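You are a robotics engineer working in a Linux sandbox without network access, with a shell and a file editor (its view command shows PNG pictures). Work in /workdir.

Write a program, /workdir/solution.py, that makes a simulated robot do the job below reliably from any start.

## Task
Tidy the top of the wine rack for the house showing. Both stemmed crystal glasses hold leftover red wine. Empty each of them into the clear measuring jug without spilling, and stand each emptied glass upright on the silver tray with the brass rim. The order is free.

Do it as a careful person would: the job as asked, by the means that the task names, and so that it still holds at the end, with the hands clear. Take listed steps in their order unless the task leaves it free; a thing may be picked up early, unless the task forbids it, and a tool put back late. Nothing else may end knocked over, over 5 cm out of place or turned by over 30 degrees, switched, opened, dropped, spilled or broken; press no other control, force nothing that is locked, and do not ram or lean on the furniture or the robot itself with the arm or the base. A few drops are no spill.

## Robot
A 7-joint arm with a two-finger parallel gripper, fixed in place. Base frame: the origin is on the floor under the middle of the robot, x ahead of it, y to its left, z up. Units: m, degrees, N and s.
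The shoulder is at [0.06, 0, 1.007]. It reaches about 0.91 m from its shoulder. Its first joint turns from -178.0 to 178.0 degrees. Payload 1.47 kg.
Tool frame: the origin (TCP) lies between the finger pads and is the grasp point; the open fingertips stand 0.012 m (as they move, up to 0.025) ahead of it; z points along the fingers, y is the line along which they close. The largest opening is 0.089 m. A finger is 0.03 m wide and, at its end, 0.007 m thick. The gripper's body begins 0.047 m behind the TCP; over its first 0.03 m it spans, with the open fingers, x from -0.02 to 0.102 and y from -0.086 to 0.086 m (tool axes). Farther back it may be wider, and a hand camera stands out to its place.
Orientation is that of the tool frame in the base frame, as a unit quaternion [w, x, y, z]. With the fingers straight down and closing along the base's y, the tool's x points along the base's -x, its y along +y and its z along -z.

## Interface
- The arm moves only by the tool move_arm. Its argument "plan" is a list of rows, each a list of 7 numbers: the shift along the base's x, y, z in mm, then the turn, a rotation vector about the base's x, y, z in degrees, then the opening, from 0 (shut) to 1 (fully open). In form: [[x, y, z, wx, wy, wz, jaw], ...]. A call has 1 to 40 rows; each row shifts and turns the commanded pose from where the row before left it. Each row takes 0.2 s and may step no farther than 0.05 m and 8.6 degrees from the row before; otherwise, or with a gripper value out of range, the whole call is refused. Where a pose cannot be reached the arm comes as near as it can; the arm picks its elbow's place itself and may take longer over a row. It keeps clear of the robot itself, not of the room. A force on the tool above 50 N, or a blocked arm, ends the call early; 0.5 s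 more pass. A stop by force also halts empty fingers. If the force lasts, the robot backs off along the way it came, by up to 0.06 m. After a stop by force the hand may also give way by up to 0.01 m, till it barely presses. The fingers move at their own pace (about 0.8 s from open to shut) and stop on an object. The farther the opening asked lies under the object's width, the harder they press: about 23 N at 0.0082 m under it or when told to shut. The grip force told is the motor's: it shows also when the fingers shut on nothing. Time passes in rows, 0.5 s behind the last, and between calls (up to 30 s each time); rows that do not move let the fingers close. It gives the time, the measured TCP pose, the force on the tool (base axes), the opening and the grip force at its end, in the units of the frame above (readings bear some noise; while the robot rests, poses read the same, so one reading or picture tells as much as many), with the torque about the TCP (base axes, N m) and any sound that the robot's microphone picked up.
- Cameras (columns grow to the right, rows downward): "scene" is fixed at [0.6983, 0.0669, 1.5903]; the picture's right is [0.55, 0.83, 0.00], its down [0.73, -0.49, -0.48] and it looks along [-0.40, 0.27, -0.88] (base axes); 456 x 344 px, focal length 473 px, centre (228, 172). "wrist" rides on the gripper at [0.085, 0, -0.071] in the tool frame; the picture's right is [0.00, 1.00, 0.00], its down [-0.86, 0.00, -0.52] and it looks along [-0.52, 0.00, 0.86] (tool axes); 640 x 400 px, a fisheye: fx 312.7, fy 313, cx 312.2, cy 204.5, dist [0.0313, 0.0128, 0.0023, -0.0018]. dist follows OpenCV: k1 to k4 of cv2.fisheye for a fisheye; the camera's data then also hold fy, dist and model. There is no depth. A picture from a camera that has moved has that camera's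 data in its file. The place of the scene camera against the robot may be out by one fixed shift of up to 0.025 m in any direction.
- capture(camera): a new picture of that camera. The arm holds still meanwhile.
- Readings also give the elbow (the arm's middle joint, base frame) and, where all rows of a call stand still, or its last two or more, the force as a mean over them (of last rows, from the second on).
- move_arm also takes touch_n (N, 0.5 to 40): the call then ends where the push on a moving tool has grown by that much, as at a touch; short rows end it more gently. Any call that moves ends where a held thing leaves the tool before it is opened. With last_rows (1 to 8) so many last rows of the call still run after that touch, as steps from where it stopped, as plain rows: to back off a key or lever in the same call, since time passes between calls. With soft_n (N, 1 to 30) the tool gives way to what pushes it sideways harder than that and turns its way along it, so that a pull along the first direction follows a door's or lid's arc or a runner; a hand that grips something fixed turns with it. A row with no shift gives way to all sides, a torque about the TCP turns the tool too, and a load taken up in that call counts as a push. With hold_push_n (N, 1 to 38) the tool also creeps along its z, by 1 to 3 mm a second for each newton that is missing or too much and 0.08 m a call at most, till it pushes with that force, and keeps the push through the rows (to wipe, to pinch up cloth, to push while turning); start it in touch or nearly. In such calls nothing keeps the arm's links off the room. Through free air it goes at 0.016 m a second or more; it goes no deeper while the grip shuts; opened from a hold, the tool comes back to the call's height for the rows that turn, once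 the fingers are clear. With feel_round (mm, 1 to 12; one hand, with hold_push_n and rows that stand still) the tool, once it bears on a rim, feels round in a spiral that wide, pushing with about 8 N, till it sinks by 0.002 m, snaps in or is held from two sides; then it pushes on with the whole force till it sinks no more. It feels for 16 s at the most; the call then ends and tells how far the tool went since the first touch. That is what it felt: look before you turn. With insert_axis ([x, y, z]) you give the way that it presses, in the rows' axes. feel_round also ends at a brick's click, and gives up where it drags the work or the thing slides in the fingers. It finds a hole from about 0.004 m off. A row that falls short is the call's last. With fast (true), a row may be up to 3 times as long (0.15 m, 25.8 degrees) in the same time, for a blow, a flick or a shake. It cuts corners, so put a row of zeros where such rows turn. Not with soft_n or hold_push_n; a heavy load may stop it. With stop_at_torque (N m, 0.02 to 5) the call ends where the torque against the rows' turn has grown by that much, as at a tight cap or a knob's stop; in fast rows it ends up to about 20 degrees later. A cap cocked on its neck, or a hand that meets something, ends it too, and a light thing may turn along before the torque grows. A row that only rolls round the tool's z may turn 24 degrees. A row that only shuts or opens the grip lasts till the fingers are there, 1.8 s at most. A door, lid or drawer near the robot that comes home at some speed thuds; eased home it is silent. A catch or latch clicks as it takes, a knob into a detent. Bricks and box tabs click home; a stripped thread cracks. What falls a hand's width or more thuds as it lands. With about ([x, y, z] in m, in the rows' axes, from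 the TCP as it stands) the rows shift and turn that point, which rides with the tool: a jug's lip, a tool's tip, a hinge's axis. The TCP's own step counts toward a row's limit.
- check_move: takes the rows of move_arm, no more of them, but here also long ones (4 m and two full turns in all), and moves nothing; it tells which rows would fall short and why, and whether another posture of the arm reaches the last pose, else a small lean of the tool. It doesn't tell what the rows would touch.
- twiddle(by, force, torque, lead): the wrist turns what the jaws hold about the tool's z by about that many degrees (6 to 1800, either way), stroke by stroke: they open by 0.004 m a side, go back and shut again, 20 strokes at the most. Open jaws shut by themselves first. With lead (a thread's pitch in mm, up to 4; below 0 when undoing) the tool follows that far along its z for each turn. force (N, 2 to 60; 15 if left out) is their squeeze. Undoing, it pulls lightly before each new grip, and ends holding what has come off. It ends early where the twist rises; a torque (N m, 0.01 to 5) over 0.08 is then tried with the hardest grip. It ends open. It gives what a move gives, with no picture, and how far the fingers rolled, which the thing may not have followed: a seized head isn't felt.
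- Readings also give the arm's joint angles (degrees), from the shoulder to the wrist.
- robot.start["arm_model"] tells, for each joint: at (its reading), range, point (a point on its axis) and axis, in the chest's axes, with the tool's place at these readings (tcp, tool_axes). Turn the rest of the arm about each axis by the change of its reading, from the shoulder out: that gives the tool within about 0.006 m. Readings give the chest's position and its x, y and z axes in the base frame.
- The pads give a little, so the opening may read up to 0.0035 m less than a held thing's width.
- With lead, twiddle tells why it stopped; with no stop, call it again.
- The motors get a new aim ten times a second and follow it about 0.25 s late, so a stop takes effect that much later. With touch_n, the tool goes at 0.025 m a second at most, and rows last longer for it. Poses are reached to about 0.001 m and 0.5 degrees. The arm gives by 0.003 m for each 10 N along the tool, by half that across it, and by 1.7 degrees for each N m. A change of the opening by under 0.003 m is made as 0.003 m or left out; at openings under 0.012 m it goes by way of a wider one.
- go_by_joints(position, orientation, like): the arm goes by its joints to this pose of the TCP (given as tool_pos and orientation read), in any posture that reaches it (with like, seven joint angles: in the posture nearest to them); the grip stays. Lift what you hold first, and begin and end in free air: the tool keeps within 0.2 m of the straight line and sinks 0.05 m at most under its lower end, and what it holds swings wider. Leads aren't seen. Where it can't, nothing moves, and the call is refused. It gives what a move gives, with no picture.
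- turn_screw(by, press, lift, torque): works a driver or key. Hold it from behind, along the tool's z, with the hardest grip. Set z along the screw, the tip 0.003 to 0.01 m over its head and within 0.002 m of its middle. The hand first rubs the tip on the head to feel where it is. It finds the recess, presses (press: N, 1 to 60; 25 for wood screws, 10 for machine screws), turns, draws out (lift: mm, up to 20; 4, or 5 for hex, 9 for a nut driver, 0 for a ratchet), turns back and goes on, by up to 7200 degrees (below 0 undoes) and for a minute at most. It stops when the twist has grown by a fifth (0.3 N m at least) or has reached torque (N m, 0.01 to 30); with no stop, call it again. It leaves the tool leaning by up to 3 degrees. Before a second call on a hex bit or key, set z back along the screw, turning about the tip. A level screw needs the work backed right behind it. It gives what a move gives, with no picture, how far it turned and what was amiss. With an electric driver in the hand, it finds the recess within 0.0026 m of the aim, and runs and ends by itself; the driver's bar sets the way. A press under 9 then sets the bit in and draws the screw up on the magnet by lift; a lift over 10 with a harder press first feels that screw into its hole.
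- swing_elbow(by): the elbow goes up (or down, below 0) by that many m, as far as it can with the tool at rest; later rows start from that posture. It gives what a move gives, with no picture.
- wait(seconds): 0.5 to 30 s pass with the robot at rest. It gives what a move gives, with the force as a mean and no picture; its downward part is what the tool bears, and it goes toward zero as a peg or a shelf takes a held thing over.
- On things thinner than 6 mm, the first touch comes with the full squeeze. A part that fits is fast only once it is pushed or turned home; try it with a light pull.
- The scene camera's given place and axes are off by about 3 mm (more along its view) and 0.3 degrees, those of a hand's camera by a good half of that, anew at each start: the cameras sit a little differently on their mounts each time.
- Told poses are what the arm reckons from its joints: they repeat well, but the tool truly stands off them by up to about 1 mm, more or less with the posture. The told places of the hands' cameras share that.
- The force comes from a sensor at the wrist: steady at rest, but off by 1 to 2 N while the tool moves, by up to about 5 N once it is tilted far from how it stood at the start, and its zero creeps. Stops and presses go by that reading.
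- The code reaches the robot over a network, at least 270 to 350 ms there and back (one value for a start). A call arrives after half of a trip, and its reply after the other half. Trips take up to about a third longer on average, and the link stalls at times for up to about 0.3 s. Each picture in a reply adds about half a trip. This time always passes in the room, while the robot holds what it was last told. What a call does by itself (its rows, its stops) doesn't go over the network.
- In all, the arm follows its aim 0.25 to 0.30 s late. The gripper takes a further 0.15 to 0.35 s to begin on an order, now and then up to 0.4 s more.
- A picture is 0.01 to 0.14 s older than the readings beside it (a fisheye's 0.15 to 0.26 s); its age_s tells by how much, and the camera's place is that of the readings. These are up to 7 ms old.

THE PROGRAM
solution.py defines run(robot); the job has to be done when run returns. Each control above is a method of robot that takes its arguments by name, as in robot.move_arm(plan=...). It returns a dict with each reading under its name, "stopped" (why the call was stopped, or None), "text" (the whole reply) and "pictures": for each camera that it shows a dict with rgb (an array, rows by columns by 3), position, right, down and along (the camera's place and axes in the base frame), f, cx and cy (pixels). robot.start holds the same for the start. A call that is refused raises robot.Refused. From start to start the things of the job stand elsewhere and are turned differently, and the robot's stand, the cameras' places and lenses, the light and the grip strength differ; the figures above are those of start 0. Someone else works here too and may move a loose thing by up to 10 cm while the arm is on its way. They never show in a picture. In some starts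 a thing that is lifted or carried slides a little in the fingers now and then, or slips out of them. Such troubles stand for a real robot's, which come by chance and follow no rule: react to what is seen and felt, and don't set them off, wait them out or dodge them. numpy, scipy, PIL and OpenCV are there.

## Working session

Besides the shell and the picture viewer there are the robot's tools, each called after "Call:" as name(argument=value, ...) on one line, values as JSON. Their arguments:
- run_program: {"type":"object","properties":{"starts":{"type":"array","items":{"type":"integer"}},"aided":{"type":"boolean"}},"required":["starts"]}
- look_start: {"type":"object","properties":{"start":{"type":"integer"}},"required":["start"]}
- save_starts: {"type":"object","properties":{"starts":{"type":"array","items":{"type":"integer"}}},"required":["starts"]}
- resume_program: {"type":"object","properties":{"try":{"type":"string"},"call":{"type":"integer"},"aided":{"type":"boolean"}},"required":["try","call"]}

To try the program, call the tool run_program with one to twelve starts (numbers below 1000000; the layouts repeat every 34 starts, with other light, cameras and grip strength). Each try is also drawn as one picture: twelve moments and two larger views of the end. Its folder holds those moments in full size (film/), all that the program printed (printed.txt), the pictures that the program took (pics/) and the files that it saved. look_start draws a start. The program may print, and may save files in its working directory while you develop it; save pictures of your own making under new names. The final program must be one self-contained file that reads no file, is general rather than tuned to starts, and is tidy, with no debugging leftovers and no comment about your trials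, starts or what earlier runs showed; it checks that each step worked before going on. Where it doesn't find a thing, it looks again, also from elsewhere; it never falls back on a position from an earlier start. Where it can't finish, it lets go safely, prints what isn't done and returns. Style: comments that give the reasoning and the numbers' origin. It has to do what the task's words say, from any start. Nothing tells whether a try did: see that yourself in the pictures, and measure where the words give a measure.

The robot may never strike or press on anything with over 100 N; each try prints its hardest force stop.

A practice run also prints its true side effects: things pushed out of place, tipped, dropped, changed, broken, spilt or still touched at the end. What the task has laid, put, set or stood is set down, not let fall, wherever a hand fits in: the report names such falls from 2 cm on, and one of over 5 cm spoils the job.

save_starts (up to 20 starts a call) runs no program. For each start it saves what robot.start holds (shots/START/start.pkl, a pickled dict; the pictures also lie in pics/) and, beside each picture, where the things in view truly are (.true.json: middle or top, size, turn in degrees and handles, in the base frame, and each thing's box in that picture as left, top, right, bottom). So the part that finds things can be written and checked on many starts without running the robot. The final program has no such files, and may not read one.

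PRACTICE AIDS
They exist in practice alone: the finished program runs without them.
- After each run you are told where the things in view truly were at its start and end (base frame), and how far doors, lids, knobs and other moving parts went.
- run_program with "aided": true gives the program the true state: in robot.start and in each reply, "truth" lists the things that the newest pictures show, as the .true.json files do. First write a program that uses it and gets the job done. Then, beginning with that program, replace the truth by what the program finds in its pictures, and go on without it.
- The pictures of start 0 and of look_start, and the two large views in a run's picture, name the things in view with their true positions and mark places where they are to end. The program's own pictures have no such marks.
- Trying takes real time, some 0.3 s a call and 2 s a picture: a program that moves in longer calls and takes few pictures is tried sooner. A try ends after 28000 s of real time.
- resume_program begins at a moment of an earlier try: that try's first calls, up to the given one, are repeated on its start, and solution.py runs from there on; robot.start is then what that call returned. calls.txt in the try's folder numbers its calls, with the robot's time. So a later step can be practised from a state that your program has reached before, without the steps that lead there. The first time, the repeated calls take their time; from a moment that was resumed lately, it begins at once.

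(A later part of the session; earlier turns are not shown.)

```bash
cd /workdir && cat src/e_plan.py src/f_job.py
```

```text
# ---- Plans -------------------------------------------------------------------------------------

CARRY_Z = TRAY_Z + JUG_H + 0.02  # a carried glass passes over the jug, the tallest thing here
TRAVEL_Z = CARRY_Z + GRIP_H
# The glass's tilt in a pour, row by row. The wine is some 30 mm under the rim and first runs at
# about 45 degrees. From there the pace is brisk and even, since a trickle would cling to the glass
# and run down the stem. The bowl narrows to its rim by 7 degrees, so it drains only past level.
TILTS = np.r_[25, 26, 28, 30, 33, 36:117:4]
# The lip points nearly along the line of the pads. Tipped forward instead, the glass would hang
# its weight about that line and pivot.
LIP_ANGLE = 75
POUR_GAP = 0.018  # three times the error in the jug's place


def hand_balls(opening):
    """Balls (x, y, z, radius) in tool axes that cover fingers, palm, camera and wrist."""
    half, balls = opening / 2, []
    for side in (1, -1):
        balls += [(x, side * (half + 0.005), z, 0.007)
                  for x in (-0.009, 0.009) for z in (0.012, -0.002, -0.016)]
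        balls += [(0, side * (half + 0.014), -0.030, 0.018), (0, side * (half + 0.022), -0.048, 0.020),
                  (0, side * (half + 0.022), -0.068, 0.021), (0, side * 0.015, -0.068, 0.022),
                  (0, side * 0.045, -0.090, 0.028), (0, side * 0.020, -0.100, 0.042),
                  (0, side * 0.020, -0.130, 0.042)]
    balls += [(0.085, 0, -0.073, 0.027), (0.075, 0, -0.100, 0.020)]
    balls += [(0, 0, z, 0.052) for z in (-0.17, -0.21, -0.25)]
    return np.array(balls)


def hand_outlines(opening):
    """Corners, in tool axes, of the convex parts of the hand that its camera sees."""
    half, parts = opening / 2, [[(x, y, -0.062) for x in (-0.03, 0.03) for y in np.linspace(-0.09, 0.09, 7)]]
    pad = ((-0.002, 0.019), (0.013, 0.019), (-0.002, -0.03), (0.013, -0.03))
    knuckle = ((-0.002, -0.02), (0.018, -0.025), (0.046, -0.06), (-0.01, -0.06))
    for side in (1, -1):
        parts += [[(x, side * (half + out), z) for x in (-0.017, 0.017) for out, z in corners]
                  for corners in (pad, knuckle)]
    return [np.array(part) for part in parts]


def laden_balls(hold):
    glass = np.pad(hold.surface(), ((0, 0), (0, 1)), constant_values=0.001)
    return np.vstack([hand_balls(2 * BOWL_R), glass])


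def column(pos, rot):
    """Poses on the way straight up from this one, till the fingers are over the rims."""
    return [(pos + height * UP, rot) for height in (0, 0.02, 0.04, 0.06, 0.09)]


class World:
    """What stands where. A glass in the hand is not in it."""

    def __init__(self, rack, tray):
        self.rack, self.tray = rack, tray
        self.jug, self.handles, self.glasses = None, [], []

    def places(self, radius):
        """A 3 mm grid of all places where a foot of this radius fits inside the rail."""
        a, b = (np.arange(-half, half, 0.003) for half in np.array(RACK_SIZE) / 2 - radius - 0.008)
        places = self.rack.point(*(m.reshape(-1, 1) for m in np.meshgrid(a, b)))
        places[:, 2] = np.where(self.tray.margin(places) > 0, TRAY_Z, TOP_Z)
        return places

    def glass_places(self, others):
        places = self.places(FOOT_R)
        free = apart(places, self.jug) > JUG_R + RIM_R - 0.008
        for glass in others:
            free &= apart(places, glass.foot) > 2 * RIM_R
        return places[free]

    def find_things(self, views):
        """Take the jug and the glasses from these views, as far as they stand out clearly."""
        self.jug, self.glasses = None, []
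        jugs = standing_out(pooled(views, jug_score, JUG_H, JUG_R), self.places(JUG_BASE_R), 1, 0.02)
        if jugs:
            self.jug, self.handles = jugs[0], handle_headings(views, jugs[0])
            score = pooled(views, glass_score, GLASS_H, RIM_R)
            wine = pooled(views, wine_share, 0.088, 0.008)
            self.glasses = [Glass(foot, wine(foot[None])[0] > 0.5)
                            for foot in standing_out(score, self.glass_places([]), 2, 2 * RIM_R)]

    def jug_in_place(self, view):
        """Whether this view bears out the jug's place. Part hidden, it still scores over 0.55."""
        here, elsewhere = here_and_elsewhere(view, jug_score, self.places(JUG_BASE_R), self.jug)
        return here > max(0.45, elsewhere - 0.1)

    def changed(self, view):
        """Whether this view shows the jug or a glass away from its known place."""
        things = [(self.jug, jug_score, JUG_H, JUG_R, self.places(JUG_BASE_R))]
        for glass in self.glasses:
            places = self.glass_places([other for other in self.glasses if other is not glass])
            things.append((glass.foot, glass_score, GLASS_H, RIM_R, places))
        for foot, score, height, radius, places in things:
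            if min(share_seen(view, foot[None], h, radius)[0] for h in (0, height)) > 0.6:
                here, elsewhere = here_and_elsewhere(view, score, places, foot)
                if elsewhere > here + 0.15:
                    return True
        return False

    def posts(self, without):
        """Upright cylinders (x, y, radius, top) that cover the things."""
        posts = [(*g.foot[:2], BOWL_R, g.foot[2] + GLASS_H) for g in self.glasses if g is not without]
        posts.append((*self.jug[:2], JUG_R + 0.002, self.jug[2] + JUG_H))
        for heading in self.handles:
            parts = ((0.070, 0.013, HANDLE_H), (HANDLE_R - 0.011, 0.013, HANDLE_H),
                     (0.025 - SPOUT_R, 0.025, JUG_H))
            posts += [(*(self.jug + out * level(heading))[:2], radius, self.jug[2] + height)
                      for out, radius, height in parts]
        return np.array(posts)

    def clearance(self, balls, poses, without=None):
        """The smallest gap between the balls, at all of these poses, and the things or the wall."""
        centres = np.vstack([balls[:, :3] @ rot.T + pos for pos, rot in poses])
        posts = self.posts(without)
        out = np.linalg.norm(centres[:, None, :2] - posts[:, :2], axis=2) - posts[:, 2]
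        over = centres[:, 2:] - posts[:, 3]
        gaps = np.hypot(np.maximum(out, 0), np.maximum(over, 0)) + np.minimum(np.maximum(out, over), 0)
        wall = RACK_SIZE[1] / 2 - self.rack.local(centres)[1]
        return float((np.minimum(gaps.min(axis=1), wall) - np.tile(balls[:, 3], len(poses))).min())


def cheapest_first(options):
    return [option[1:] for option in sorted(options, key=lambda o: o[0]) if np.isfinite(option[0])]


def awkwardness(arm, pos, rot, heading):
    """The hand works sideways, some 70 degrees left of the arm's own line: pointing straight out,
    the wrist would meet the robot's body. Strain counts at the pose and at carrying height."""
    return 2 * arm.strain((pos, rot), (at(pos, TRAVEL_Z), rot)) + abs(heading - arm.azimuth(pos) - 70) / 300


def plan_grasps(arm, world, glasses):
    """Ways (glass, heading, pitch) to come down on a glass with open fingers.

    A low pitch is best: the pads then lie across the bowl, and a roll of the wrist pours.
    """
    options = []
    for glass in glasses:
        for pitch in (25, 35, 45):
            for heading in arm.azimuth(glass.foot) + np.arange(15, 125, 5):
                pos, rot = Hold.planned(pitch).pose(glass.foot, heading)
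                gap = world.clearance(hand_balls(OPENING), column(pos, rot), without=glass)
                if gap > 0.004:
                    cost = max(0, 0.018 - gap) / 0.005 + ((pitch - 25) / 12) ** 2
                    options.append((cost + awkwardness(arm, pos, rot, heading), glass, heading, pitch))
    return cheapest_first(options)


def plan_ease(world, hold, pos, rot):
    """A small level shift that brings the glass's foot out from under the rail or the tray's rim.

    Both overhang, and a foot that stands close to them would catch on the way up.
    """
    balls, options = laden_balls(hold), []
    for shift in [np.zeros(3), *ring(0.005, 16), *ring(0.010, 16), *ring(0.015, 16)]:
        foot = pos + shift + rot @ hold.foot
        gap = min(world.rack.margin(foot) - RAIL_WIDTH - FOOT_R,
                  abs(world.tray.margin(foot)) - 0.004 - FOOT_R,
                  world.clearance(balls, column(pos + shift, rot)))
        options.append((0.1 * np.linalg.norm(shift) - min(gap, 0.009), shift))
    return cheapest_first(options)[0][0]


def pour_path(world, hold, heading):
    """The poses of a pour, and the height over the jug's rim that the wine falls from.

    The lip stays just short of the jug's middle, as low as the things round it allow. The first
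    pose stands back at carrying height, where the camera sees the jug past the glass.
    """
    upright, balls = tool_axes(heading, hold.pitch), laden_balls(hold)
    poses, lifts = [], []
    for tilt in TILTS:
        rot = turn(level(heading - LIP_ANGLE + 90), tilt) @ upright
        offset, way = hold.lip(rot)
        pos = world.jug + JUG_H * UP - np.interp(tilt, (25, 36), (0.055, 0.012)) * way - offset
        lift = 0.025 if poses else CARRY_Z - (pos + balls[:, :3] @ rot.T)[:, 2].min()
        while world.clearance(balls, [(pos + lift * UP, rot)]) < POUR_GAP:
            lift += 0.003
            if lift > 0.19:  # higher than the whole glass: the wall is in the way
                return [], np.inf
        poses.append((pos, rot))
        lifts.append(lift)
    # The height changes by 16 mm a row at most, so that the way back can take two rows in one.
    rows = np.arange(len(TILTS))
    lifts = (np.array(lifts) - 0.016 * np.abs(rows[:, None] - rows)).max(axis=1)
    return [(pos + lift * UP, rot) for (pos, rot), lift in zip(poses, lifts)], lifts[TILTS > 42].max()


def plan_pours(arm, world, hold):
    """Ways (heading, poses) to pour, by a short fall of the wine and an easy posture."""
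    options = []
    for offset in np.arange(30, 111, 10):
        heading = arm.azimuth(world.jug) + offset
        poses, fall = pour_path(world, hold, heading)
        options.append((fall / 0.04 + arm.strain(*poses[::5]) + abs(offset - 70) / 300, heading, poses))
    return cheapest_first(options)


def room_to_stand(world, hold, foot, heading):
    poses = column(*hold.pose(foot, heading))
    return min(world.clearance(balls, poses) for balls in (laden_balls(hold), hand_balls(OPENING)))


def plan_places(arm, world, hold):
    """Ways (foot, heading) to stand the glass on the tray, clear of the rest and far from the jug.

    The spots keep the foot some 6 cm from the rim.
    """
    options = []
    for along in (-0.06, 0.0, 0.06):
        for back in (-0.055, 0.0, 0.055):
            foot = world.tray.point(along, back, TRAY_Z)
            for heading in arm.azimuth(foot) + np.arange(25, 86, 15):
                gap = room_to_stand(world, hold, foot, heading)
                if gap > 0.008:
                    cost = max(0, 0.04 - gap) / 0.01 - 2 * apart(foot, world.jug)
                    cost += awkwardness(arm, *hold.pose(foot, heading), heading) / 2
                    options.append((cost, foot, heading))
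    return cheapest_first(options)
# ---- The job -----------------------------------------------------------------------------------

ROUNDS = 14  # one for each glass and one to check the result; the rest are for second attempts
# Places of the hand camera (along and back from the rack's middle, height) with the hand's heading
# against the rack's. Each sees the top from a side that the one before did not; two usually do.
VIEWPOINTS = [(-0.10, -0.12, 1.22, -80), (-0.25, -0.06, 1.14, -55), (-0.04, -0.14, 1.18, -85),
              (-0.20, -0.15, 1.17, -70), (-0.14, -0.02, 1.20, -60)]
CAMERA = np.array([0.085, 0, -0.071])  # in tool axes


class Carried:
    """The glass in the hand: where it came from, and how it sat when the fingers took it."""

    def __init__(self, origin, planned, seen, width):
        self.origin, self.planned, self.seen, self.width = origin, planned, seen, width
        self.hold, self.full = planned, True

    def update(self, seen):
        """Only the change since the first picture counts, which cancels the camera's own error.

        Changes within the noise of the fit are left out.
        """
        shift, pivot = (seen.rim - self.seen.rim) * (1, 0, 1), seen.pitch - self.seen.pitch
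        self.hold = Hold(self.planned.rim + shift * (np.linalg.norm(shift) > 0.003),
                         self.planned.pitch + pivot * (abs(pivot) > 4))

    def firm(self, width):
        """Whether the grip is still good for a full glass.

        Some 15 mm higher the pads pass the bowl's widest part. Lower down it narrows fast, and
        2 mm less width have taken a quarter of the squeeze.
        """
        return (-0.007 < self.hold.grip_h - GRIP_H < 0.014 and width > self.width - 0.002
                and abs(self.hold.pitch - self.planned.pitch) < 9)


class Job:
    def __init__(self, robot):
        self.robot, self.arm = robot, Arm(robot)
        self.world = self.carried = None

    def picture(self, camera="wrist"):
        return View(self.robot.capture(camera=camera)["pictures"][camera])

    def past_hand(self, view):
        """The same view without the hand and what it holds."""
        arm = self.arm
        held = [self.carried.hold.surface()] if self.carried else []
        for points in hand_outlines(arm.width) + held:
            view.hide(points @ arm.rot.T + arm.pos)
        return view

    def find_furniture(self):
        """Find tray and rack; where the first pictures do not show them, turn the hand and look."""
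        pos, rot = self.arm.pos, self.arm.rot
        views = [View(picture) for picture in self.robot.start["pictures"].values()]
        for swing in (0, 40, 80, -40):
            if swing:
                self.arm.go((pos, turn(UP, swing) @ rot))
                views = [self.picture(), self.picture("scene")]
            score, tray = max((find_tray(view, None) for view in views), key=lambda fit: fit[0])
            if score > 0.11:
                _, rack = max((find_rack(view, tray) for view in views), key=lambda fit: fit[0])
                if rack.margin(tray.centre) > 0.1:  # the tray lies on the rack
                    return World(rack, tray)
        raise Trouble("the tray and the rack were not found")

    def survey(self):
        """Look down on the rack from one viewpoint after another till two in a row agree."""
        self.world = world = self.world or self.find_furniture()
        views = []
        for along, back, z, heading in VIEWPOINTS:
            rot = tool_axes(world.rack.heading + heading, 60)  # the camera looks 31 degrees lower
            self.arm.jump(world.rack.point(along, back, z) - rot @ CAMERA, rot)
            view = self.past_hand(self.picture())
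            if not views:
                self.follow_tray(view)
                score, rack = find_rack(view, world.rack)
                world.rack = rack if score > 0.09 else world.rack
            views.append(view)
            if len(views) > 1:
                world.find_things(views[-2:])
                if len(world.glasses) == 2:
                    return
        world.find_things(views)
        if world.jug is None:
            raise Trouble("the jug was not found")

    def follow_tray(self, view, least=0.14):
        score, tray = find_tray(view, self.world.tray)
        if score > least:
            self.world.tray = tray

    def left_to_do(self):
        return [g for g in self.world.glasses if g.full or self.world.tray.margin(g.foot) < 0]

    def take(self):
        """Take the glass that is easiest to get at, and lift it to carrying height."""
        arm, world = self.arm, self.world
        for glass, heading, pitch in plan_grasps(arm, world, self.left_to_do()):
            hold = Hold.planned(pitch)
            pos, rot = hold.pose(glass.foot, heading)
            hover = pos + 0.085 * UP - 0.03 * level(heading)  # the fingertips just over the rims
            way_in = [(at(hover, TRAVEL_Z), rot), (hover, rot)]
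            if arm.reaches(way_in + [(pos, rot), (at(pos, TRAVEL_Z), rot)]):
                break
        else:
            raise Trouble("there is no room to take a glass")
        arm.opening = OPENING
        arm.go(*way_in)

        view = self.past_hand(self.picture())
        score, foot = climb(lambda feet: glass_score(view, feet), glass.foot, [0.003, 0.003, 0], rounds=3)
        if score < 0.45 or apart(foot, glass.foot) > 0.010 or world.changed(view):
            raise Trouble("things no longer stand where they were seen")
        pos, rot = hold.pose(foot, heading)
        arm.go((pos + 0.075 * UP, rot), speed=0.08)
        arm.go((pos, rot), speed=0.04, touch_n=5)  # the force reads up to 2 N off while moving

        quality, seen = fit_hold(self.picture(), arm.pos, arm.rot, hold)
        if quality < 1.0 or np.linalg.norm(seen.rim - hold.rim) > 0.010:
            raise Trouble("the glass is not between the fingers")
        arm.grip(SQUEEZE)
        if not 0.054 < arm.width < 2 * BOWL_R:
            arm.grip(OPENING)
            raise Trouble("the fingers did not close on the bowl")
        world.glasses.remove(glass)
        shift = plan_ease(world, hold, pos, rot)
        self.carried = Carried((foot + shift, heading), hold, seen, arm.width)

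        arm.go((pos + 0.004 * UP, rot), (pos + shift + 0.005 * UP, rot),
               (pos + shift + 0.04 * UP, rot), speed=0.03, touch_n=8)  # up to just over the rail
        self.check_grip()
        self.rise()

    def look_at_glass(self):
        """Bring the hold up to date. Gives the view, and whether it showed the glass clearly."""
        arm, carried, view = self.arm, self.carried, self.picture()
        quality, seen = fit_hold(view, arm.pos, arm.rot, carried.seen)
        if quality > 1.0:
            carried.update(seen)
        # With no squeeze left, a glass that has ridden up still hangs in the fingers.
        if arm.force < 2 and not (quality > 1.0 and carried.hold.grip_h < GRIP_H):
            self.carried = None
            raise Trouble("the glass is no longer in the hand")
        return view, quality > 1.0

    def check_grip(self):
        view, clear = self.look_at_glass()
        if not (clear and self.carried.firm(self.arm.width)):
            raise Trouble("the glass has slid in the fingers")
        return view

    def rise(self):
        """Straight up till the hand and its glass are over everything on the rack."""
        arm = self.arm
        z = CARRY_Z - (arm.rot @ self.carried.hold.foot)[2] if self.carried else TRAVEL_Z
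        if arm.pos[2] < z - 0.005:
            arm.go((at(arm.pos, z), arm.rot), speed=0.1)

    def pour(self):
        """Tip the glass out over the jug and right it again."""
        arm, world, carried = self.arm, self.world, self.carried
        for heading, poses in plan_pours(arm, world, carried.hold):
            rot = tool_axes(heading, carried.hold.pitch)
            upright = at(poses[0][0], CARRY_Z - (rot @ carried.hold.foot)[2]), rot
            if arm.reaches([upright] + poses[::4]):
                break
        else:
            raise Trouble("there is no room to pour")
        arm.go(upright, poses[0])
        try:
            if not world.jug_in_place(self.past_hand(self.check_grip())):
                raise Trouble("the jug no longer stands where it was seen")
            poses = pour_path(world, carried.hold, heading)[0] or poses
            # In one call, as a pause would let the wine trickle; then a second or two to drain.
            why = arm.follow(line((arm.pos, arm.rot), poses[0], 0.1) + poses[1:] + poses[-1:] * 4)
            if why:
                raise Trouble(f"the pour was broken off: {why}")
        finally:
            # Back the way it came, so that last drops fall into the jug.
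            reached = np.argmin([np.linalg.norm(turn_between(arm.rot, r)) for _, r in poses])
            arm.follow(poses[reached::-2] + line(poses[0], upright, 0.1))

    def empty(self):
        """Pour till the bowl looks clean."""
        arm, view = self.arm, self.check_grip()
        for _ in range(3):
            if not wine_left(view, arm.pos, arm.rot, self.carried.hold):
                break
            self.pour()
            view, _ = self.look_at_glass()
        self.carried.full = False
        self.follow_tray(self.past_hand(view), least=0.09)  # the hand hides part of the rim

    def set_down(self):
        """Stand the glass by touch: on the tray, or back where it stood if it is not yet empty."""
        arm, world, hold, origin = self.arm, self.world, self.carried.hold, self.carried.origin
        places, blocked = plan_places(arm, world, hold), []
        if room_to_stand(world, hold, *origin) > -0.003:
            places.insert(0 if self.carried.full else len(places), origin)
        for foot, heading in places:
            pos, rot = hold.pose(foot, heading)
            way = [(pos + 0.04 * UP, rot)]  # the foot just over the rail
            if apart(pos, arm.pos) > 0.03 or arm.pos[2] > pos[2] + 0.08:
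                over = at(pos, pos[2] + CARRY_Z - foot[2])
                way = [(at(arm.pos, max(arm.pos[2], over[2])), arm.rot), (over, rot)] + way
            if any(apart(foot, spot) < 0.05 for spot in blocked) or not arm.reaches(way + [(pos, rot)]):
                continue
            arm.go(*way)
            # Down by 2 mm a row: the stop comes 0.3 s late, which adds some 10 N to the touch.
            down = [(pos + height * UP, rot) for height in np.arange(0.038, -0.03, -0.002)]
            if not arm.follow(down, touch_n=3):
                raise Trouble("the glass did not touch down")
            if arm.pos[2] - pos[2] < 0.015:  # the tray's rim would stop it 23 mm high
                return self.let_go()
            blocked.append(foot)
        raise Trouble("there is no room to set the glass down")

    def let_go(self):
        for _ in range(3):  # the fingers may be slow to begin
            if self.arm.width < OPENING - 0.004:
                self.arm.grip(OPENING)
        self.carried = None

    def clear_hand(self):
        """Set down a glass that is still held, and rise with open fingers."""
        if self.carried:
            self.look_at_glass()
            self.set_down()
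        self.let_go()
        self.rise()


def run(robot):
    job, undone = Job(robot), "the rack could not be made out"
    for _ in range(ROUNDS):
        try:
            job.clear_hand()
            job.survey()
            left, missing = len(job.left_to_do()), 2 - len(job.world.glasses)
            undone = f"glasses still to do: {left}; glasses not found upright: {missing}"
            if not left and not missing:
                print("Both glasses are empty and stand on the tray.")
                return
            if not left:
                break
            job.take()
            job.empty()
            job.set_down()
        except (Trouble, robot.Refused) as trouble:
            print(f"Starting the step afresh: {trouble}")
    try:
        job.clear_hand()
    except (Trouble, robot.Refused) as trouble:
        print(f"The hand could not be cleared: {trouble}")
    print(f"Not done. At the last look: {undone}.")
```

```bash
cd /workdir && cat src/b_view.py src/c_find.py src/z_debug.py
```

```text
# ---- Pictures ----------------------------------------------------------------------------------

class View:
    """A picture, prepared so that brightness, colour cast and grain matter little."""

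    def __init__(self, picture):
        self.camera = picture
        self.eye = np.array(picture["position"], float)
        self.axes = np.array([picture["right"], picture["down"], picture["along"]], float)
        rgb = picture["rgb"].astype(np.float32)
        # Logarithms of colour ratios ignore shading; taking off the median removes the cast.
        soft = np.log(cv2.GaussianBlur(rgb, (0, 0), 1.0) + 4)
        red = soft[..., 0] + soft[..., 2] - 2 * soft[..., 1]  # high on mahogany, low on brass
        yellow = soft[..., 1] - soft[..., 2]
        self.red, self.yellow = red - np.median(red), yellow - np.median(yellow)
        grey = cv2.GaussianBlur(rgb.mean(axis=2), (0, 0), 0.9)
        self.light = grey / np.median(grey)
        self.seen = np.ones(grey.shape, np.float32)
        # Edges of glass are faint, so only an edge's direction counts once it is over the grain.
        # Squaring that direction as a complex number makes both sides of a thin line agree.
        root = np.sqrt(self.light)
        slope = cv2.Sobel(root, -1, 1, 0) + 1j * cv2.Sobel(root, -1, 0, 1)
        unit = slope / np.hypot(np.abs(slope), 0.03 + 1.5 * np.median(np.abs(slope)))
        self.steps, self.lines = (
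            cv2.GaussianBlur(np.dstack([f.real, f.imag]).astype(np.float32), (0, 0), 0.8)
            for f in (unit, unit ** 2))

    def project(self, points):
        c = self.camera
        x, y, z = np.moveaxis((points - self.eye) @ self.axes.T, -1, 0)
        if c.get("model") == "fisheye":
            r = np.hypot(x, y) + 1e-9
            t = np.minimum(np.arctan2(r, z), 1.4)  # beyond the picture the polynomial folds back
            s = t * np.polyval([*c["dist"][::-1], 1.0], t * t) / r
        else:
            s = 1 / np.maximum(z, 1e-3)
        return c["cx"] + c["f"] * x * s, c["cy"] + c.get("fy", c["f"]) * y * s

    def hide(self, points):
        """Leave out what lies behind the hull of these points."""
        corners = np.column_stack(self.project(points)).astype(np.int32)
        cv2.fillConvexPoly(self.seen, cv2.convexHull(corners), 0)

    def sample(self, images, points):
        """The images' values at a two-dimensional array of points, and which points are seen."""
        u, v = (a.astype(np.float32) for a in self.project(points))
        seen = cv2.remap(self.seen, u, v, cv2.INTER_LINEAR) > 0.99
        return [cv2.remap(image, u, v, cv2.INTER_LINEAR, borderMode=cv2.BORDER_REPLICATE)
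                for image in images], seen

    def trace(self, curves, signed):
        """How well edges follow each closed curve, from -1 to 1.

        Signed, it is positive where the inside is the lighter side; otherwise any line counts.
        """
        u, v = self.project(curves)
        place = u + 1j * v
        inward = -1j * (np.roll(place, -1, axis=-1) - np.roll(place, 1, axis=-1))
        inward /= np.abs(inward) + 1e-9
        (field,), seen = self.sample([self.steps if signed else self.lines], curves)
        wanted = inward if signed else inward ** 2
        return ((field[..., 0] * wanted.real + field[..., 1] * wanted.imag) * seen).mean(axis=-1)


def outline(size, grow):
    """Points along the four sides of a rectangle, without its rounded corners."""
    a, b = size[0] / 2, size[1] / 2
    s, t = (np.arange(0.025 - half, half - 0.02, 0.006) for half in (a, b))
    return np.vstack([np.column_stack([s, np.full_like(s, k * (b + grow))]) for k in (1, -1)]
                     + [np.column_stack([np.full_like(t, k * (a + grow)), t]) for k in (1, -1)])


def fit_rect(view, size, z, bands, guess):
    """The level rectangle at height z that best fits bands of colour along its outline.

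    A band is (colour, distance outside the outline, weight). The picture is redrawn as a map of
    that height, and the bands slide over the map at each heading: coarsely first, then finely.
    """
    def search(centre, half, step, headings):
        cells = step * np.arange(-int(half / step), int(half / step) + 1)
        plane = np.dstack(np.meshgrid(centre[0] + cells, centre[1] + cells, z))
        images, seen = view.sample([view.red, view.yellow], plane)
        maps = {colour: np.clip(image, -0.25, 0.25) * seen  # no single glint may decide
                for colour, image in zip(("red", "yellow"), images)}
        n = int(np.hypot(*size) / 2 / step) + 8
        results = []
        for heading in headings:
            kernels = {band[0]: np.zeros((2 * n + 1, 2 * n + 1), np.float32) for band in bands}
            for colour, grow, weight in bands:
                points = outline(size, grow) @ turn(UP, heading)[:2, :2].T
                columns, rows = np.rint(points / step).astype(int).T + n
                np.add.at(kernels[colour], (rows, columns), weight / len(points))
            score = sum(cv2.filter2D(maps[colour], -1, kernel, borderType=cv2.BORDER_CONSTANT)
                        for colour, kernel in kernels.items())
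            peak = np.unravel_index(np.argmax(score), score.shape)
            results.append((float(score[peak]), plane[peak], heading))
        return max(results, key=lambda result: result[0])

    if guess is None:  # anywhere within the arm's reach
        _, centre, heading = search((0.3, 0.0), 1.0, 0.005, np.arange(0, 180, 3))
    else:
        headings = guess.heading + np.arange(-15, 16, 3)
        _, centre, heading = search(guess.centre, 0.45, 0.004, headings)
    score, centre, heading = search(centre, 0.4, 0.002, heading + np.arange(-2, 2.1, 0.5))
    return score, Rect(centre, heading, size)


def find_rack(view, guess):
    """The rail's outer edge: mahogany inside, wall or floor outside. A true fit scores 0.07 up."""
    bands = [("red", -0.009, 0.5), ("red", -0.003, 0.5), ("red", 0.003, -0.5), ("red", 0.009, -0.5)]
    return fit_rect(view, RACK_SIZE, RAIL_Z, bands, guess)


def find_tray(view, guess):
    """The brass rim: a yellow line with mahogany outside it. Seen whole, it scores 0.14 up."""
    bands = [("red", 0.008, 0.5), ("red", 0.0, -0.5),
             ("yellow", 0.0, 1.0), ("yellow", -0.01, -0.5), ("yellow", 0.01, -0.5)]
    return fit_rect(view, TRAY_SIZE, TRAY_RIM_Z, bands, guess)
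# ---- Glasses and jug ---------------------------------------------------------------------------
# Heights and radii in this part are those of the edges as they show in pictures.

def circles(centres, radius, axes=UP, n=32):
    first = np.cross(axes, [0.6, 0.8, 0.0])
    first /= np.linalg.norm(first, axis=-1, keepdims=True)
    second, points = np.cross(axes, first), ring(radius, n)
    return (centres[:, None] + points[:, :1] * first[..., None, :]
            + points[:, 1:2] * second[..., None, :])


def climb(score, start, spread, rounds):
    """The peak of a rough score near a first guess, by ever narrower clouds of samples."""
    chance, best, spread = np.random.default_rng(0), np.array(start, float), np.array(spread, float)
    for _ in range(rounds):
        cloud = np.vstack([best, best + spread * chance.standard_normal((300, len(best)))])
        scores = score(cloud)
        top = np.argsort(-scores)[:25]
        best, spread = cloud[top[0]], (spread + cloud[top].std(axis=0)) / 2
    return float(scores[top[0]]), best


def wine_share(view, feet, axes=UP):
    """How much of the bowl's middle is dark: wine has under 0.3 of the picture's median light."""
    (light,), seen = view.sample([view.light], circles(feet + 0.088 * axes, 0.008, axes, 8))
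    return (np.clip((0.5 - light) / 0.2, 0, 1) * seen).mean(axis=1)


def glass_score(view, feet):
    """How well an upright glass fits at each place: about 0.9 full, 0.65 empty, 0.35 by chance.

    The rim is multiplied with the parts under it, so that no single circle passes for a glass.
    """
    rim = view.trace(circles(feet + 0.137 * UP, 0.0262), False)
    foot = view.trace(circles(feet + 0.003 * UP, FOOT_R), True)
    wine = -view.trace(circles(feet + 0.105 * UP, 0.025), True)
    bottom = view.trace(circles(feet + 0.066 * UP, 0.019), True)  # pale in an empty glass
    full = wine_share(view, feet)
    rim, foot, wine, bottom = np.maximum([rim, foot, wine, bottom], 0)
    return np.sqrt(rim * (foot + wine * full + bottom * (1 - full) / 2))


def jug_score(view, feet):
    """The jug's pale rim and its base, which is light when empty and dark with wine in it."""
    rim = view.trace(circles(feet + 0.144 * UP, 0.0575, n=48), False)
    rim -= view.trace(circles(feet + 0.144 * UP, 0.055, n=48), True) / 2
    return rim + np.abs(view.trace(circles(feet + 0.013 * UP, 0.048, n=48), True))


def share_seen(view, feet, height, radius):
    return view.sample([], circles(feet + height * UP, radius, n=8))[1].mean(axis=1)


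def pooled(views, score, height, radius):
    """A score's mean over the views that show a place. False fits do not agree between views."""
    def mean(feet):
        seen = sum(share_seen(view, feet, height, radius) for view in views)
        return sum(score(view, feet) for view in views) / np.maximum(seen, 1)
    return mean


def standing_out(score, places, count, gap):
    """Those of the best places, this gap apart, that beat the next best by a quarter."""
    scores, peaks = score(places), []
    for _ in range(count + 1):
        peaks.append(climb(score, places[np.argmax(scores)], [0.002, 0.002, 0], rounds=2))
        scores[apart(places, peaks[-1][1]) < gap] = -1
    return [foot for best, foot in peaks[:count] if best > 1.25 * peaks[count][0]]


def here_and_elsewhere(view, score, places, foot):
    """A thing's best score at its known place, and elsewhere as far as someone may move it."""
    places = places[apart(places, foot) < 0.11]
    scores, here = score(view, places), apart(places, foot) < 0.012  # twice the error in a place
    return scores[here].max(initial=0), scores[~here].max(initial=0)


def handle_headings(views, foot):
    """Every heading at which the jug's handle, with the spout across from it, fits about best."""
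    headings = np.arange(0, 360, 4)
    turns = np.array([turn(UP, heading).T for heading in headings])
    bar = [(r, -0.0105, 0.129) for r in np.linspace(0.064, 0.09, 8)]
    bar += [(r, 0.0105, 0.129) for r in np.linspace(0.09, 0.064, 8)]
    spout = [(0.75 * abs(s) - SPOUT_R, s, 0.144) for s in np.linspace(0.034, -0.034, 18)]
    scores = np.mean([view.trace(foot + np.array(bar) @ turns, True)
                      + view.trace(foot + np.array(spout) @ turns, False) for view in views], axis=0)
    return headings[scores > scores.max() - 0.15]


def wine_left(view, pos, rot, hold):
    """Whether an upright glass in the hand has wine in it, down to a small puddle.

    The bottom of a clean bowl is lighter than the picture's median; a puddle takes 40 % off.
    """
    axis = rot @ hold.axis
    bottom = pos + rot @ hold.foot + 0.074 * axis
    rings = np.vstack([circles(bottom[None], radius, axis, 12) for radius in (0.002, 0.005)])
    (light,), _ = view.sample([view.light], rings)
    return np.median(light) < 0.8


def fit_hold(view, pos, rot, guess):
    """How the glass sits between the fingers, good to about 2 mm and 3 degrees.

    Also gives how well that fits: a true fit scores 1.3 or more.
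    """
    axis, side = rot @ guess.axis, rot[:, 1]
    frame = np.array([np.cross(axis, side), side, axis])
    full = wine_share(view, (pos + rot @ guess.foot)[None], axis)[0] > 0.5

    def pose(x):  # x: the rim's shift ahead, aside and up, then the lean ahead and aside
        axes = axis + x[:, 3:] @ frame[:2]
        return pos + rot @ guess.rim + x[:, :3] @ frame, axes / np.linalg.norm(axes, axis=1)[:, None]

    def score(x, n=48):
        rims, axes = pose(x)
        edge = circles(rims - 0.001 * axes, 0.0247, axes, n)  # from close by, the rim's inner edge
        total = view.trace(edge, True) + view.trace(edge, False)
        if full:  # the edge of the wine is a circle too, but it is dark all the way round inside
            (light,), _ = view.sample([view.light], circles(rims, 0.022, axes, n))
            total -= 1.5 * np.maximum((light < 0.33).mean(axis=1) - 0.5, 0)
        else:
            total += 0.7 * view.trace(circles(rims - 0.072 * axes, 0.019, axes, n), True)
        return total - 0.3 * np.linalg.norm(x[:, 3:], axis=1)  # in doubt, it has not pivoted

    # The pads reach from the rim, 40 mm up, to where the bowl gets narrower than the squeeze.
    grid = np.stack(np.meshgrid(np.arange(-0.012, 0.0121, 0.001), np.arange(-0.006, 0.0061, 0.001),
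                                np.arange(-0.04, 0.015, 0.002), 0.0, 0.0), axis=-1).reshape(-1, 5)
    starts = [np.zeros(5)]
    for lean in (-0.55, -0.25, 0, 0.25, 0.55):
        cloud = grid + (0.027 * lean, 0, 0, lean, 0)  # it pivots about 27 mm under the rim
        starts.append(cloud[np.argmax(score(cloud, 20))])
    fits = [climb(score, start, [0.001, 0.001, 0.002, 0.06, 0.04], rounds=8) for start in starts]
    quality, x = max(fits, key=lambda fit: fit[0])
    rim = rot.T @ (pose(x[None])[0][0] - pos)
    return quality, Hold(rim, guess.pitch - np.degrees(np.arctan(x[3])))
import pickle, time, traceback, builtins
LINES, META = [], []
def log(*a): LINES.append(' '.join(str(np.round(x, 4).tolist()) if isinstance(x, (np.ndarray, float, np.floating)) else str(x) for x in a))
def print(*a): log('PRINT', *a); builtins.print(*a)
def wrap(owner, name, show):
    f = getattr(owner, name) if owner else globals()[name]
    def g(*a, **k):
        t = time.process_time(); r = f(*a, **k); s = show(r, *a)
        if s is not None: log(name, '(%.1fs)' % (time.process_time() - t), *s)
        return r
    if owner: setattr(owner, name, g)
    else: globals()[name] = g
def _note(o, arm, _):
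    tr = [(t['name'][:3], t['centre'], t.get('tilt')) for t in o.get('truth', []) if 'glass' in t['name'] or 'jug' in t['name']]
    for t in o.get('truth', []):
        if 'glass' in t['name'] and np.linalg.norm(np.array(t['centre']) - arm.pos) < 0.08:
            tr = ['HELD', np.round(1e3 * (arm.rot.T @ (np.array(t['centre']) - arm.pos))), t['tilt']]
    if 'tool_pos' not in o:
        for c, p in o['pictures'].items():
            META.append(dict(tag=traceback.extract_stack()[-3].name, camera=c, pic=p, truth=o.get('truth', []), pos=arm.pos, rot=arm.rot, width=arm.width))
        return ['PIC', len(META) - 1, META[-1]['tag'], *tr]
    return ['  t%.1f' % o['t'], (o['stopped'] or '')[:50], o['tool_pos'], o['joint angles'], o['ft_force'], o['width'], o['grasp_force'], [(k, o[k]) for k in o if 'sound' in k or 'heard' in k], *(tr if 'HELD' in tr[:1] else [])]
wrap(Arm, 'note', _note)
def _picture(self, camera='wrist'):
    o = self.robot.capture(camera=camera); log(*_note(o, self.arm, None)); return View(o['pictures'][camera])
Job.picture = _picture
wrap(Arm, 'reaches', lambda r, *a: None if r else ['NO'])
wrap(None, 'find_tray', lambda r, *a: [r[0], r[1].centre, r[1].heading])
wrap(None, 'find_rack', lambda r, *a: [r[0], r[1].centre, r[1].heading])
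wrap(World, 'find_things', lambda r, w, v: [w.jug, w.handles, *[x for g in w.glasses for x in (g.foot, g.full)]])
wrap(World, 'changed', lambda r, *a: [r])
wrap(None, 'here_and_elsewhere', lambda r, v, s, *a: [s.__name__, *r])
wrap(None, 'fit_hold', lambda r, v, p, rot, g: [r[0], 'rim', np.round(1e3 * (r[1].rim - g.rim), 1), 'dh', round(1e3 * (r[1].grip_h - g.grip_h), 1), 'dpitch', round(r[1].pitch - g.pitch, 1)])
wrap(None, 'wine_left', lambda r, *a: [r])
wrap(None, 'plan_grasps', lambda r, *a: [len(r)] + ([r[0][0].foot, r[0][1], r[0][2]] if r else []))
wrap(None, 'plan_pours', lambda r, *a: [len(r)] + ([r[0][0]] if r else []))
wrap(None, 'plan_places', lambda r, *a: [len(r)] + (list(r[0]) if r else []))
wrap(None, 'plan_ease', lambda r, *a: [r])
_run = run
def run(robot):
    try: _run(robot)
    except Exception: log(traceback.format_exc()); raise
    finally:
        for m in META: m['pic'] = dict(m['pic'], rgb=cv2.imencode('.png', m['pic']['rgb'])[1])
        open('log.txt', 'w').write('\n'.join(LINES) + '\n'); pickle.dump(META, open('meta.pkl', 'wb'))
```

```bash
cd /workdir && ls runs | tail -30; cat lg2.py lg3.py; python3 lg3.py 014 | grep -v ':$'; python3 lg3.py 015 | grep -v ':$'
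```

```text
011_start2
011_start3
011_start5
011_start6
012_start0
012_start1
012_start2
012_start3
013_start0
013_start2
014_start1
014_start11
014_start17
014_start18
014_start19
014_start2
014_start20
014_start21
014_start22
014_start3
014_start5
014_start6
015_start11
015_start17
015_start18
015_start19
015_start2
015_start20
015_start21
015_start3
import sys,glob,re
for d in sorted(glob.glob('runs/'+sys.argv[1]+'*')):
    try: L=open(d+'/log.txt').read().split('\n')
    except: continue
    print('==',d)
    for l in L:
        if len(sys.argv)>2 and not re.search(sys.argv[2],l): continue
        l=re.sub(r'note \(0.0s\) ','',l); l=re.sub(r' \[-?[\d.]+(, -?[\d.]+){6}\]','',l); l=l.replace('.0,',',').replace('.0]',']').replace(' []','')
        print(l[:170])
import sys,glob,re,numpy as np
for d in sorted(glob.glob('runs/'+sys.argv[1]+'*')):
    try: L=open(d+'/log.txt').read().split('\n')
    except: continue
    o=d[5:]; ref=None; last=None
    for l in L:
        if l.startswith('PRINT') and 'Both' not in l: o+=' <<'+l[-32:]+'>>'
        m=re.search(r' t([\d.]+) .*\] ([\d.]+) ([\d.]+) \[.*\] HELD (\[.*\]) (\d+)',l)
        if not m: continue
        t,w,f=map(float,m.groups()[:3]); c=np.array(eval(m.group(4))); tilt=int(m.group(5))
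        if w>0.07: ref=None; continue
        up=np.array([.906,0,-.423]); fw=np.array([.423,0,.906])
        if ref is None: ref=c; t0=t; o+='\n    grip t%d w%d f%d:'%(t,w*1e4,f); last=c; k=0; lw=w; continue
        k+=1
        if np.linalg.norm(c-last)>2.3 or abs(w-lw)>0.0005: o+=' [call%d +%ds up%d fw%d w%d f%d tilt%d]'%(k,t-t0,round((c-ref)@up),round((c-ref)@fw),w*1e4,f,tilt); last=c; lw=w
    print(o)
014_start1
    grip t31 w581 f20: [call6 +39s up7 fw2 w559 f14 tilt2] [call7 +48s up9 fw1 w544 f12 tilt6]
    grip t118 w588 f21: [call3 +14s up1 fw0 w581 f19 tilt24] [call8 +50s up3 fw3 w562 f16 tilt2]
014_start11
    grip t31 w575 f27: [call6 +39s up9 fw2 w512 f5 tilt7] [call8 +54s up11 fw7 w496 f1 tilt1]
    grip t116 w584 f22: [call6 +36s up1 fw2 w571 f25 tilt2] [call7 +44s up3 fw4 w565 f23 tilt1]
014_start17
014_start18
014_start19
014_start2
    grip t31 w580 f20: [call1 +4s up-11 fw-5 w589 f23 tilt3] [call3 +16s up-12 fw-7 w589 f23 tilt27] [call4 +24s up-14 fw-5 w589 f24 tilt64]
    grip t115 w589 f25: [call1 +3s up2 fw1 w580 f23 tilt1] [call3 +14s up0 fw-1 w580 f23 tilt25] [call4 +22s up3 fw0 w568 f15 tilt66] [call5 +27s up7 fw2 w557 f15 tilt3] <<he glass has slid in the fingers>>
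    grip t184 w580 f21: [call2 +9s up1 fw0 w573 f17 tilt1]
014_start20
014_start21
014_start22
    grip t31 w580 f21: [call1 +3s up-13 fw-1 w588 f24 tilt3] <<he glass has slid in the fingers>>
    grip t74 w580 f22: [call1 +3s up-21 fw-10 w588 f25 tilt4] <<he glass has slid in the fingers>>
    grip t117 w577 f22: [call6 +38s up2 fw1 w572 f16 tilt1] [call8 +53s up3 fw1 w567 f16 tilt2]
    grip t201 w588 f27: [call2 +8s up-4 fw-1 w595 f25 tilt1]
014_start3
    grip t32 w588 f21: [call1 +4s up-4 fw-1 w595 f23 tilt1] [call6 +39s up-2 fw2 w588 f21 tilt2]
014_start5
014_start6
    grip t30 w581 f27: [call1 +4s up-4 fw0 w592 f28 tilt1] [call7 +48s up-3 fw2 w581 f27 tilt1]
015_start11
    grip t29 w571 f27: [call3 +16s up5 fw-4 w556 f17 tilt29] [call5 +29s up-33 fw32 w500 f0 tilt22] <<e glass is no longer in the hand>>
    grip t102 w580 f27: [call2 +8s up2 fw2 w575 f25 tilt1] [call6 +36s up2 fw2 w567 f24 tilt2] <<0; glasses not found upright: 1.>>
015_start17
015_start18
015_start19
    grip t100 w588 f27: [call4 +21s up1 fw0 w583 f27 tilt115]
015_start2
    grip t29 w575 f20: [call1 +4s up-4 fw-6 w589 f23 tilt5]
    grip t102 w589 f25: [call5 +26s up4 fw3 w564 f16 tilt1]
015_start20
015_start21
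015_start3
    grip t29 w585 f20: [call5 +29s up3 fw3 w567 f21 tilt1]
    grip t103 w585 f25: [call4 +22s up2 fw1 w577 f23 tilt114] [call5 +27s up3 fw4 w567 f22 tilt1] [call6 +35s up5 fw3 w556 f15 tilt3]
```

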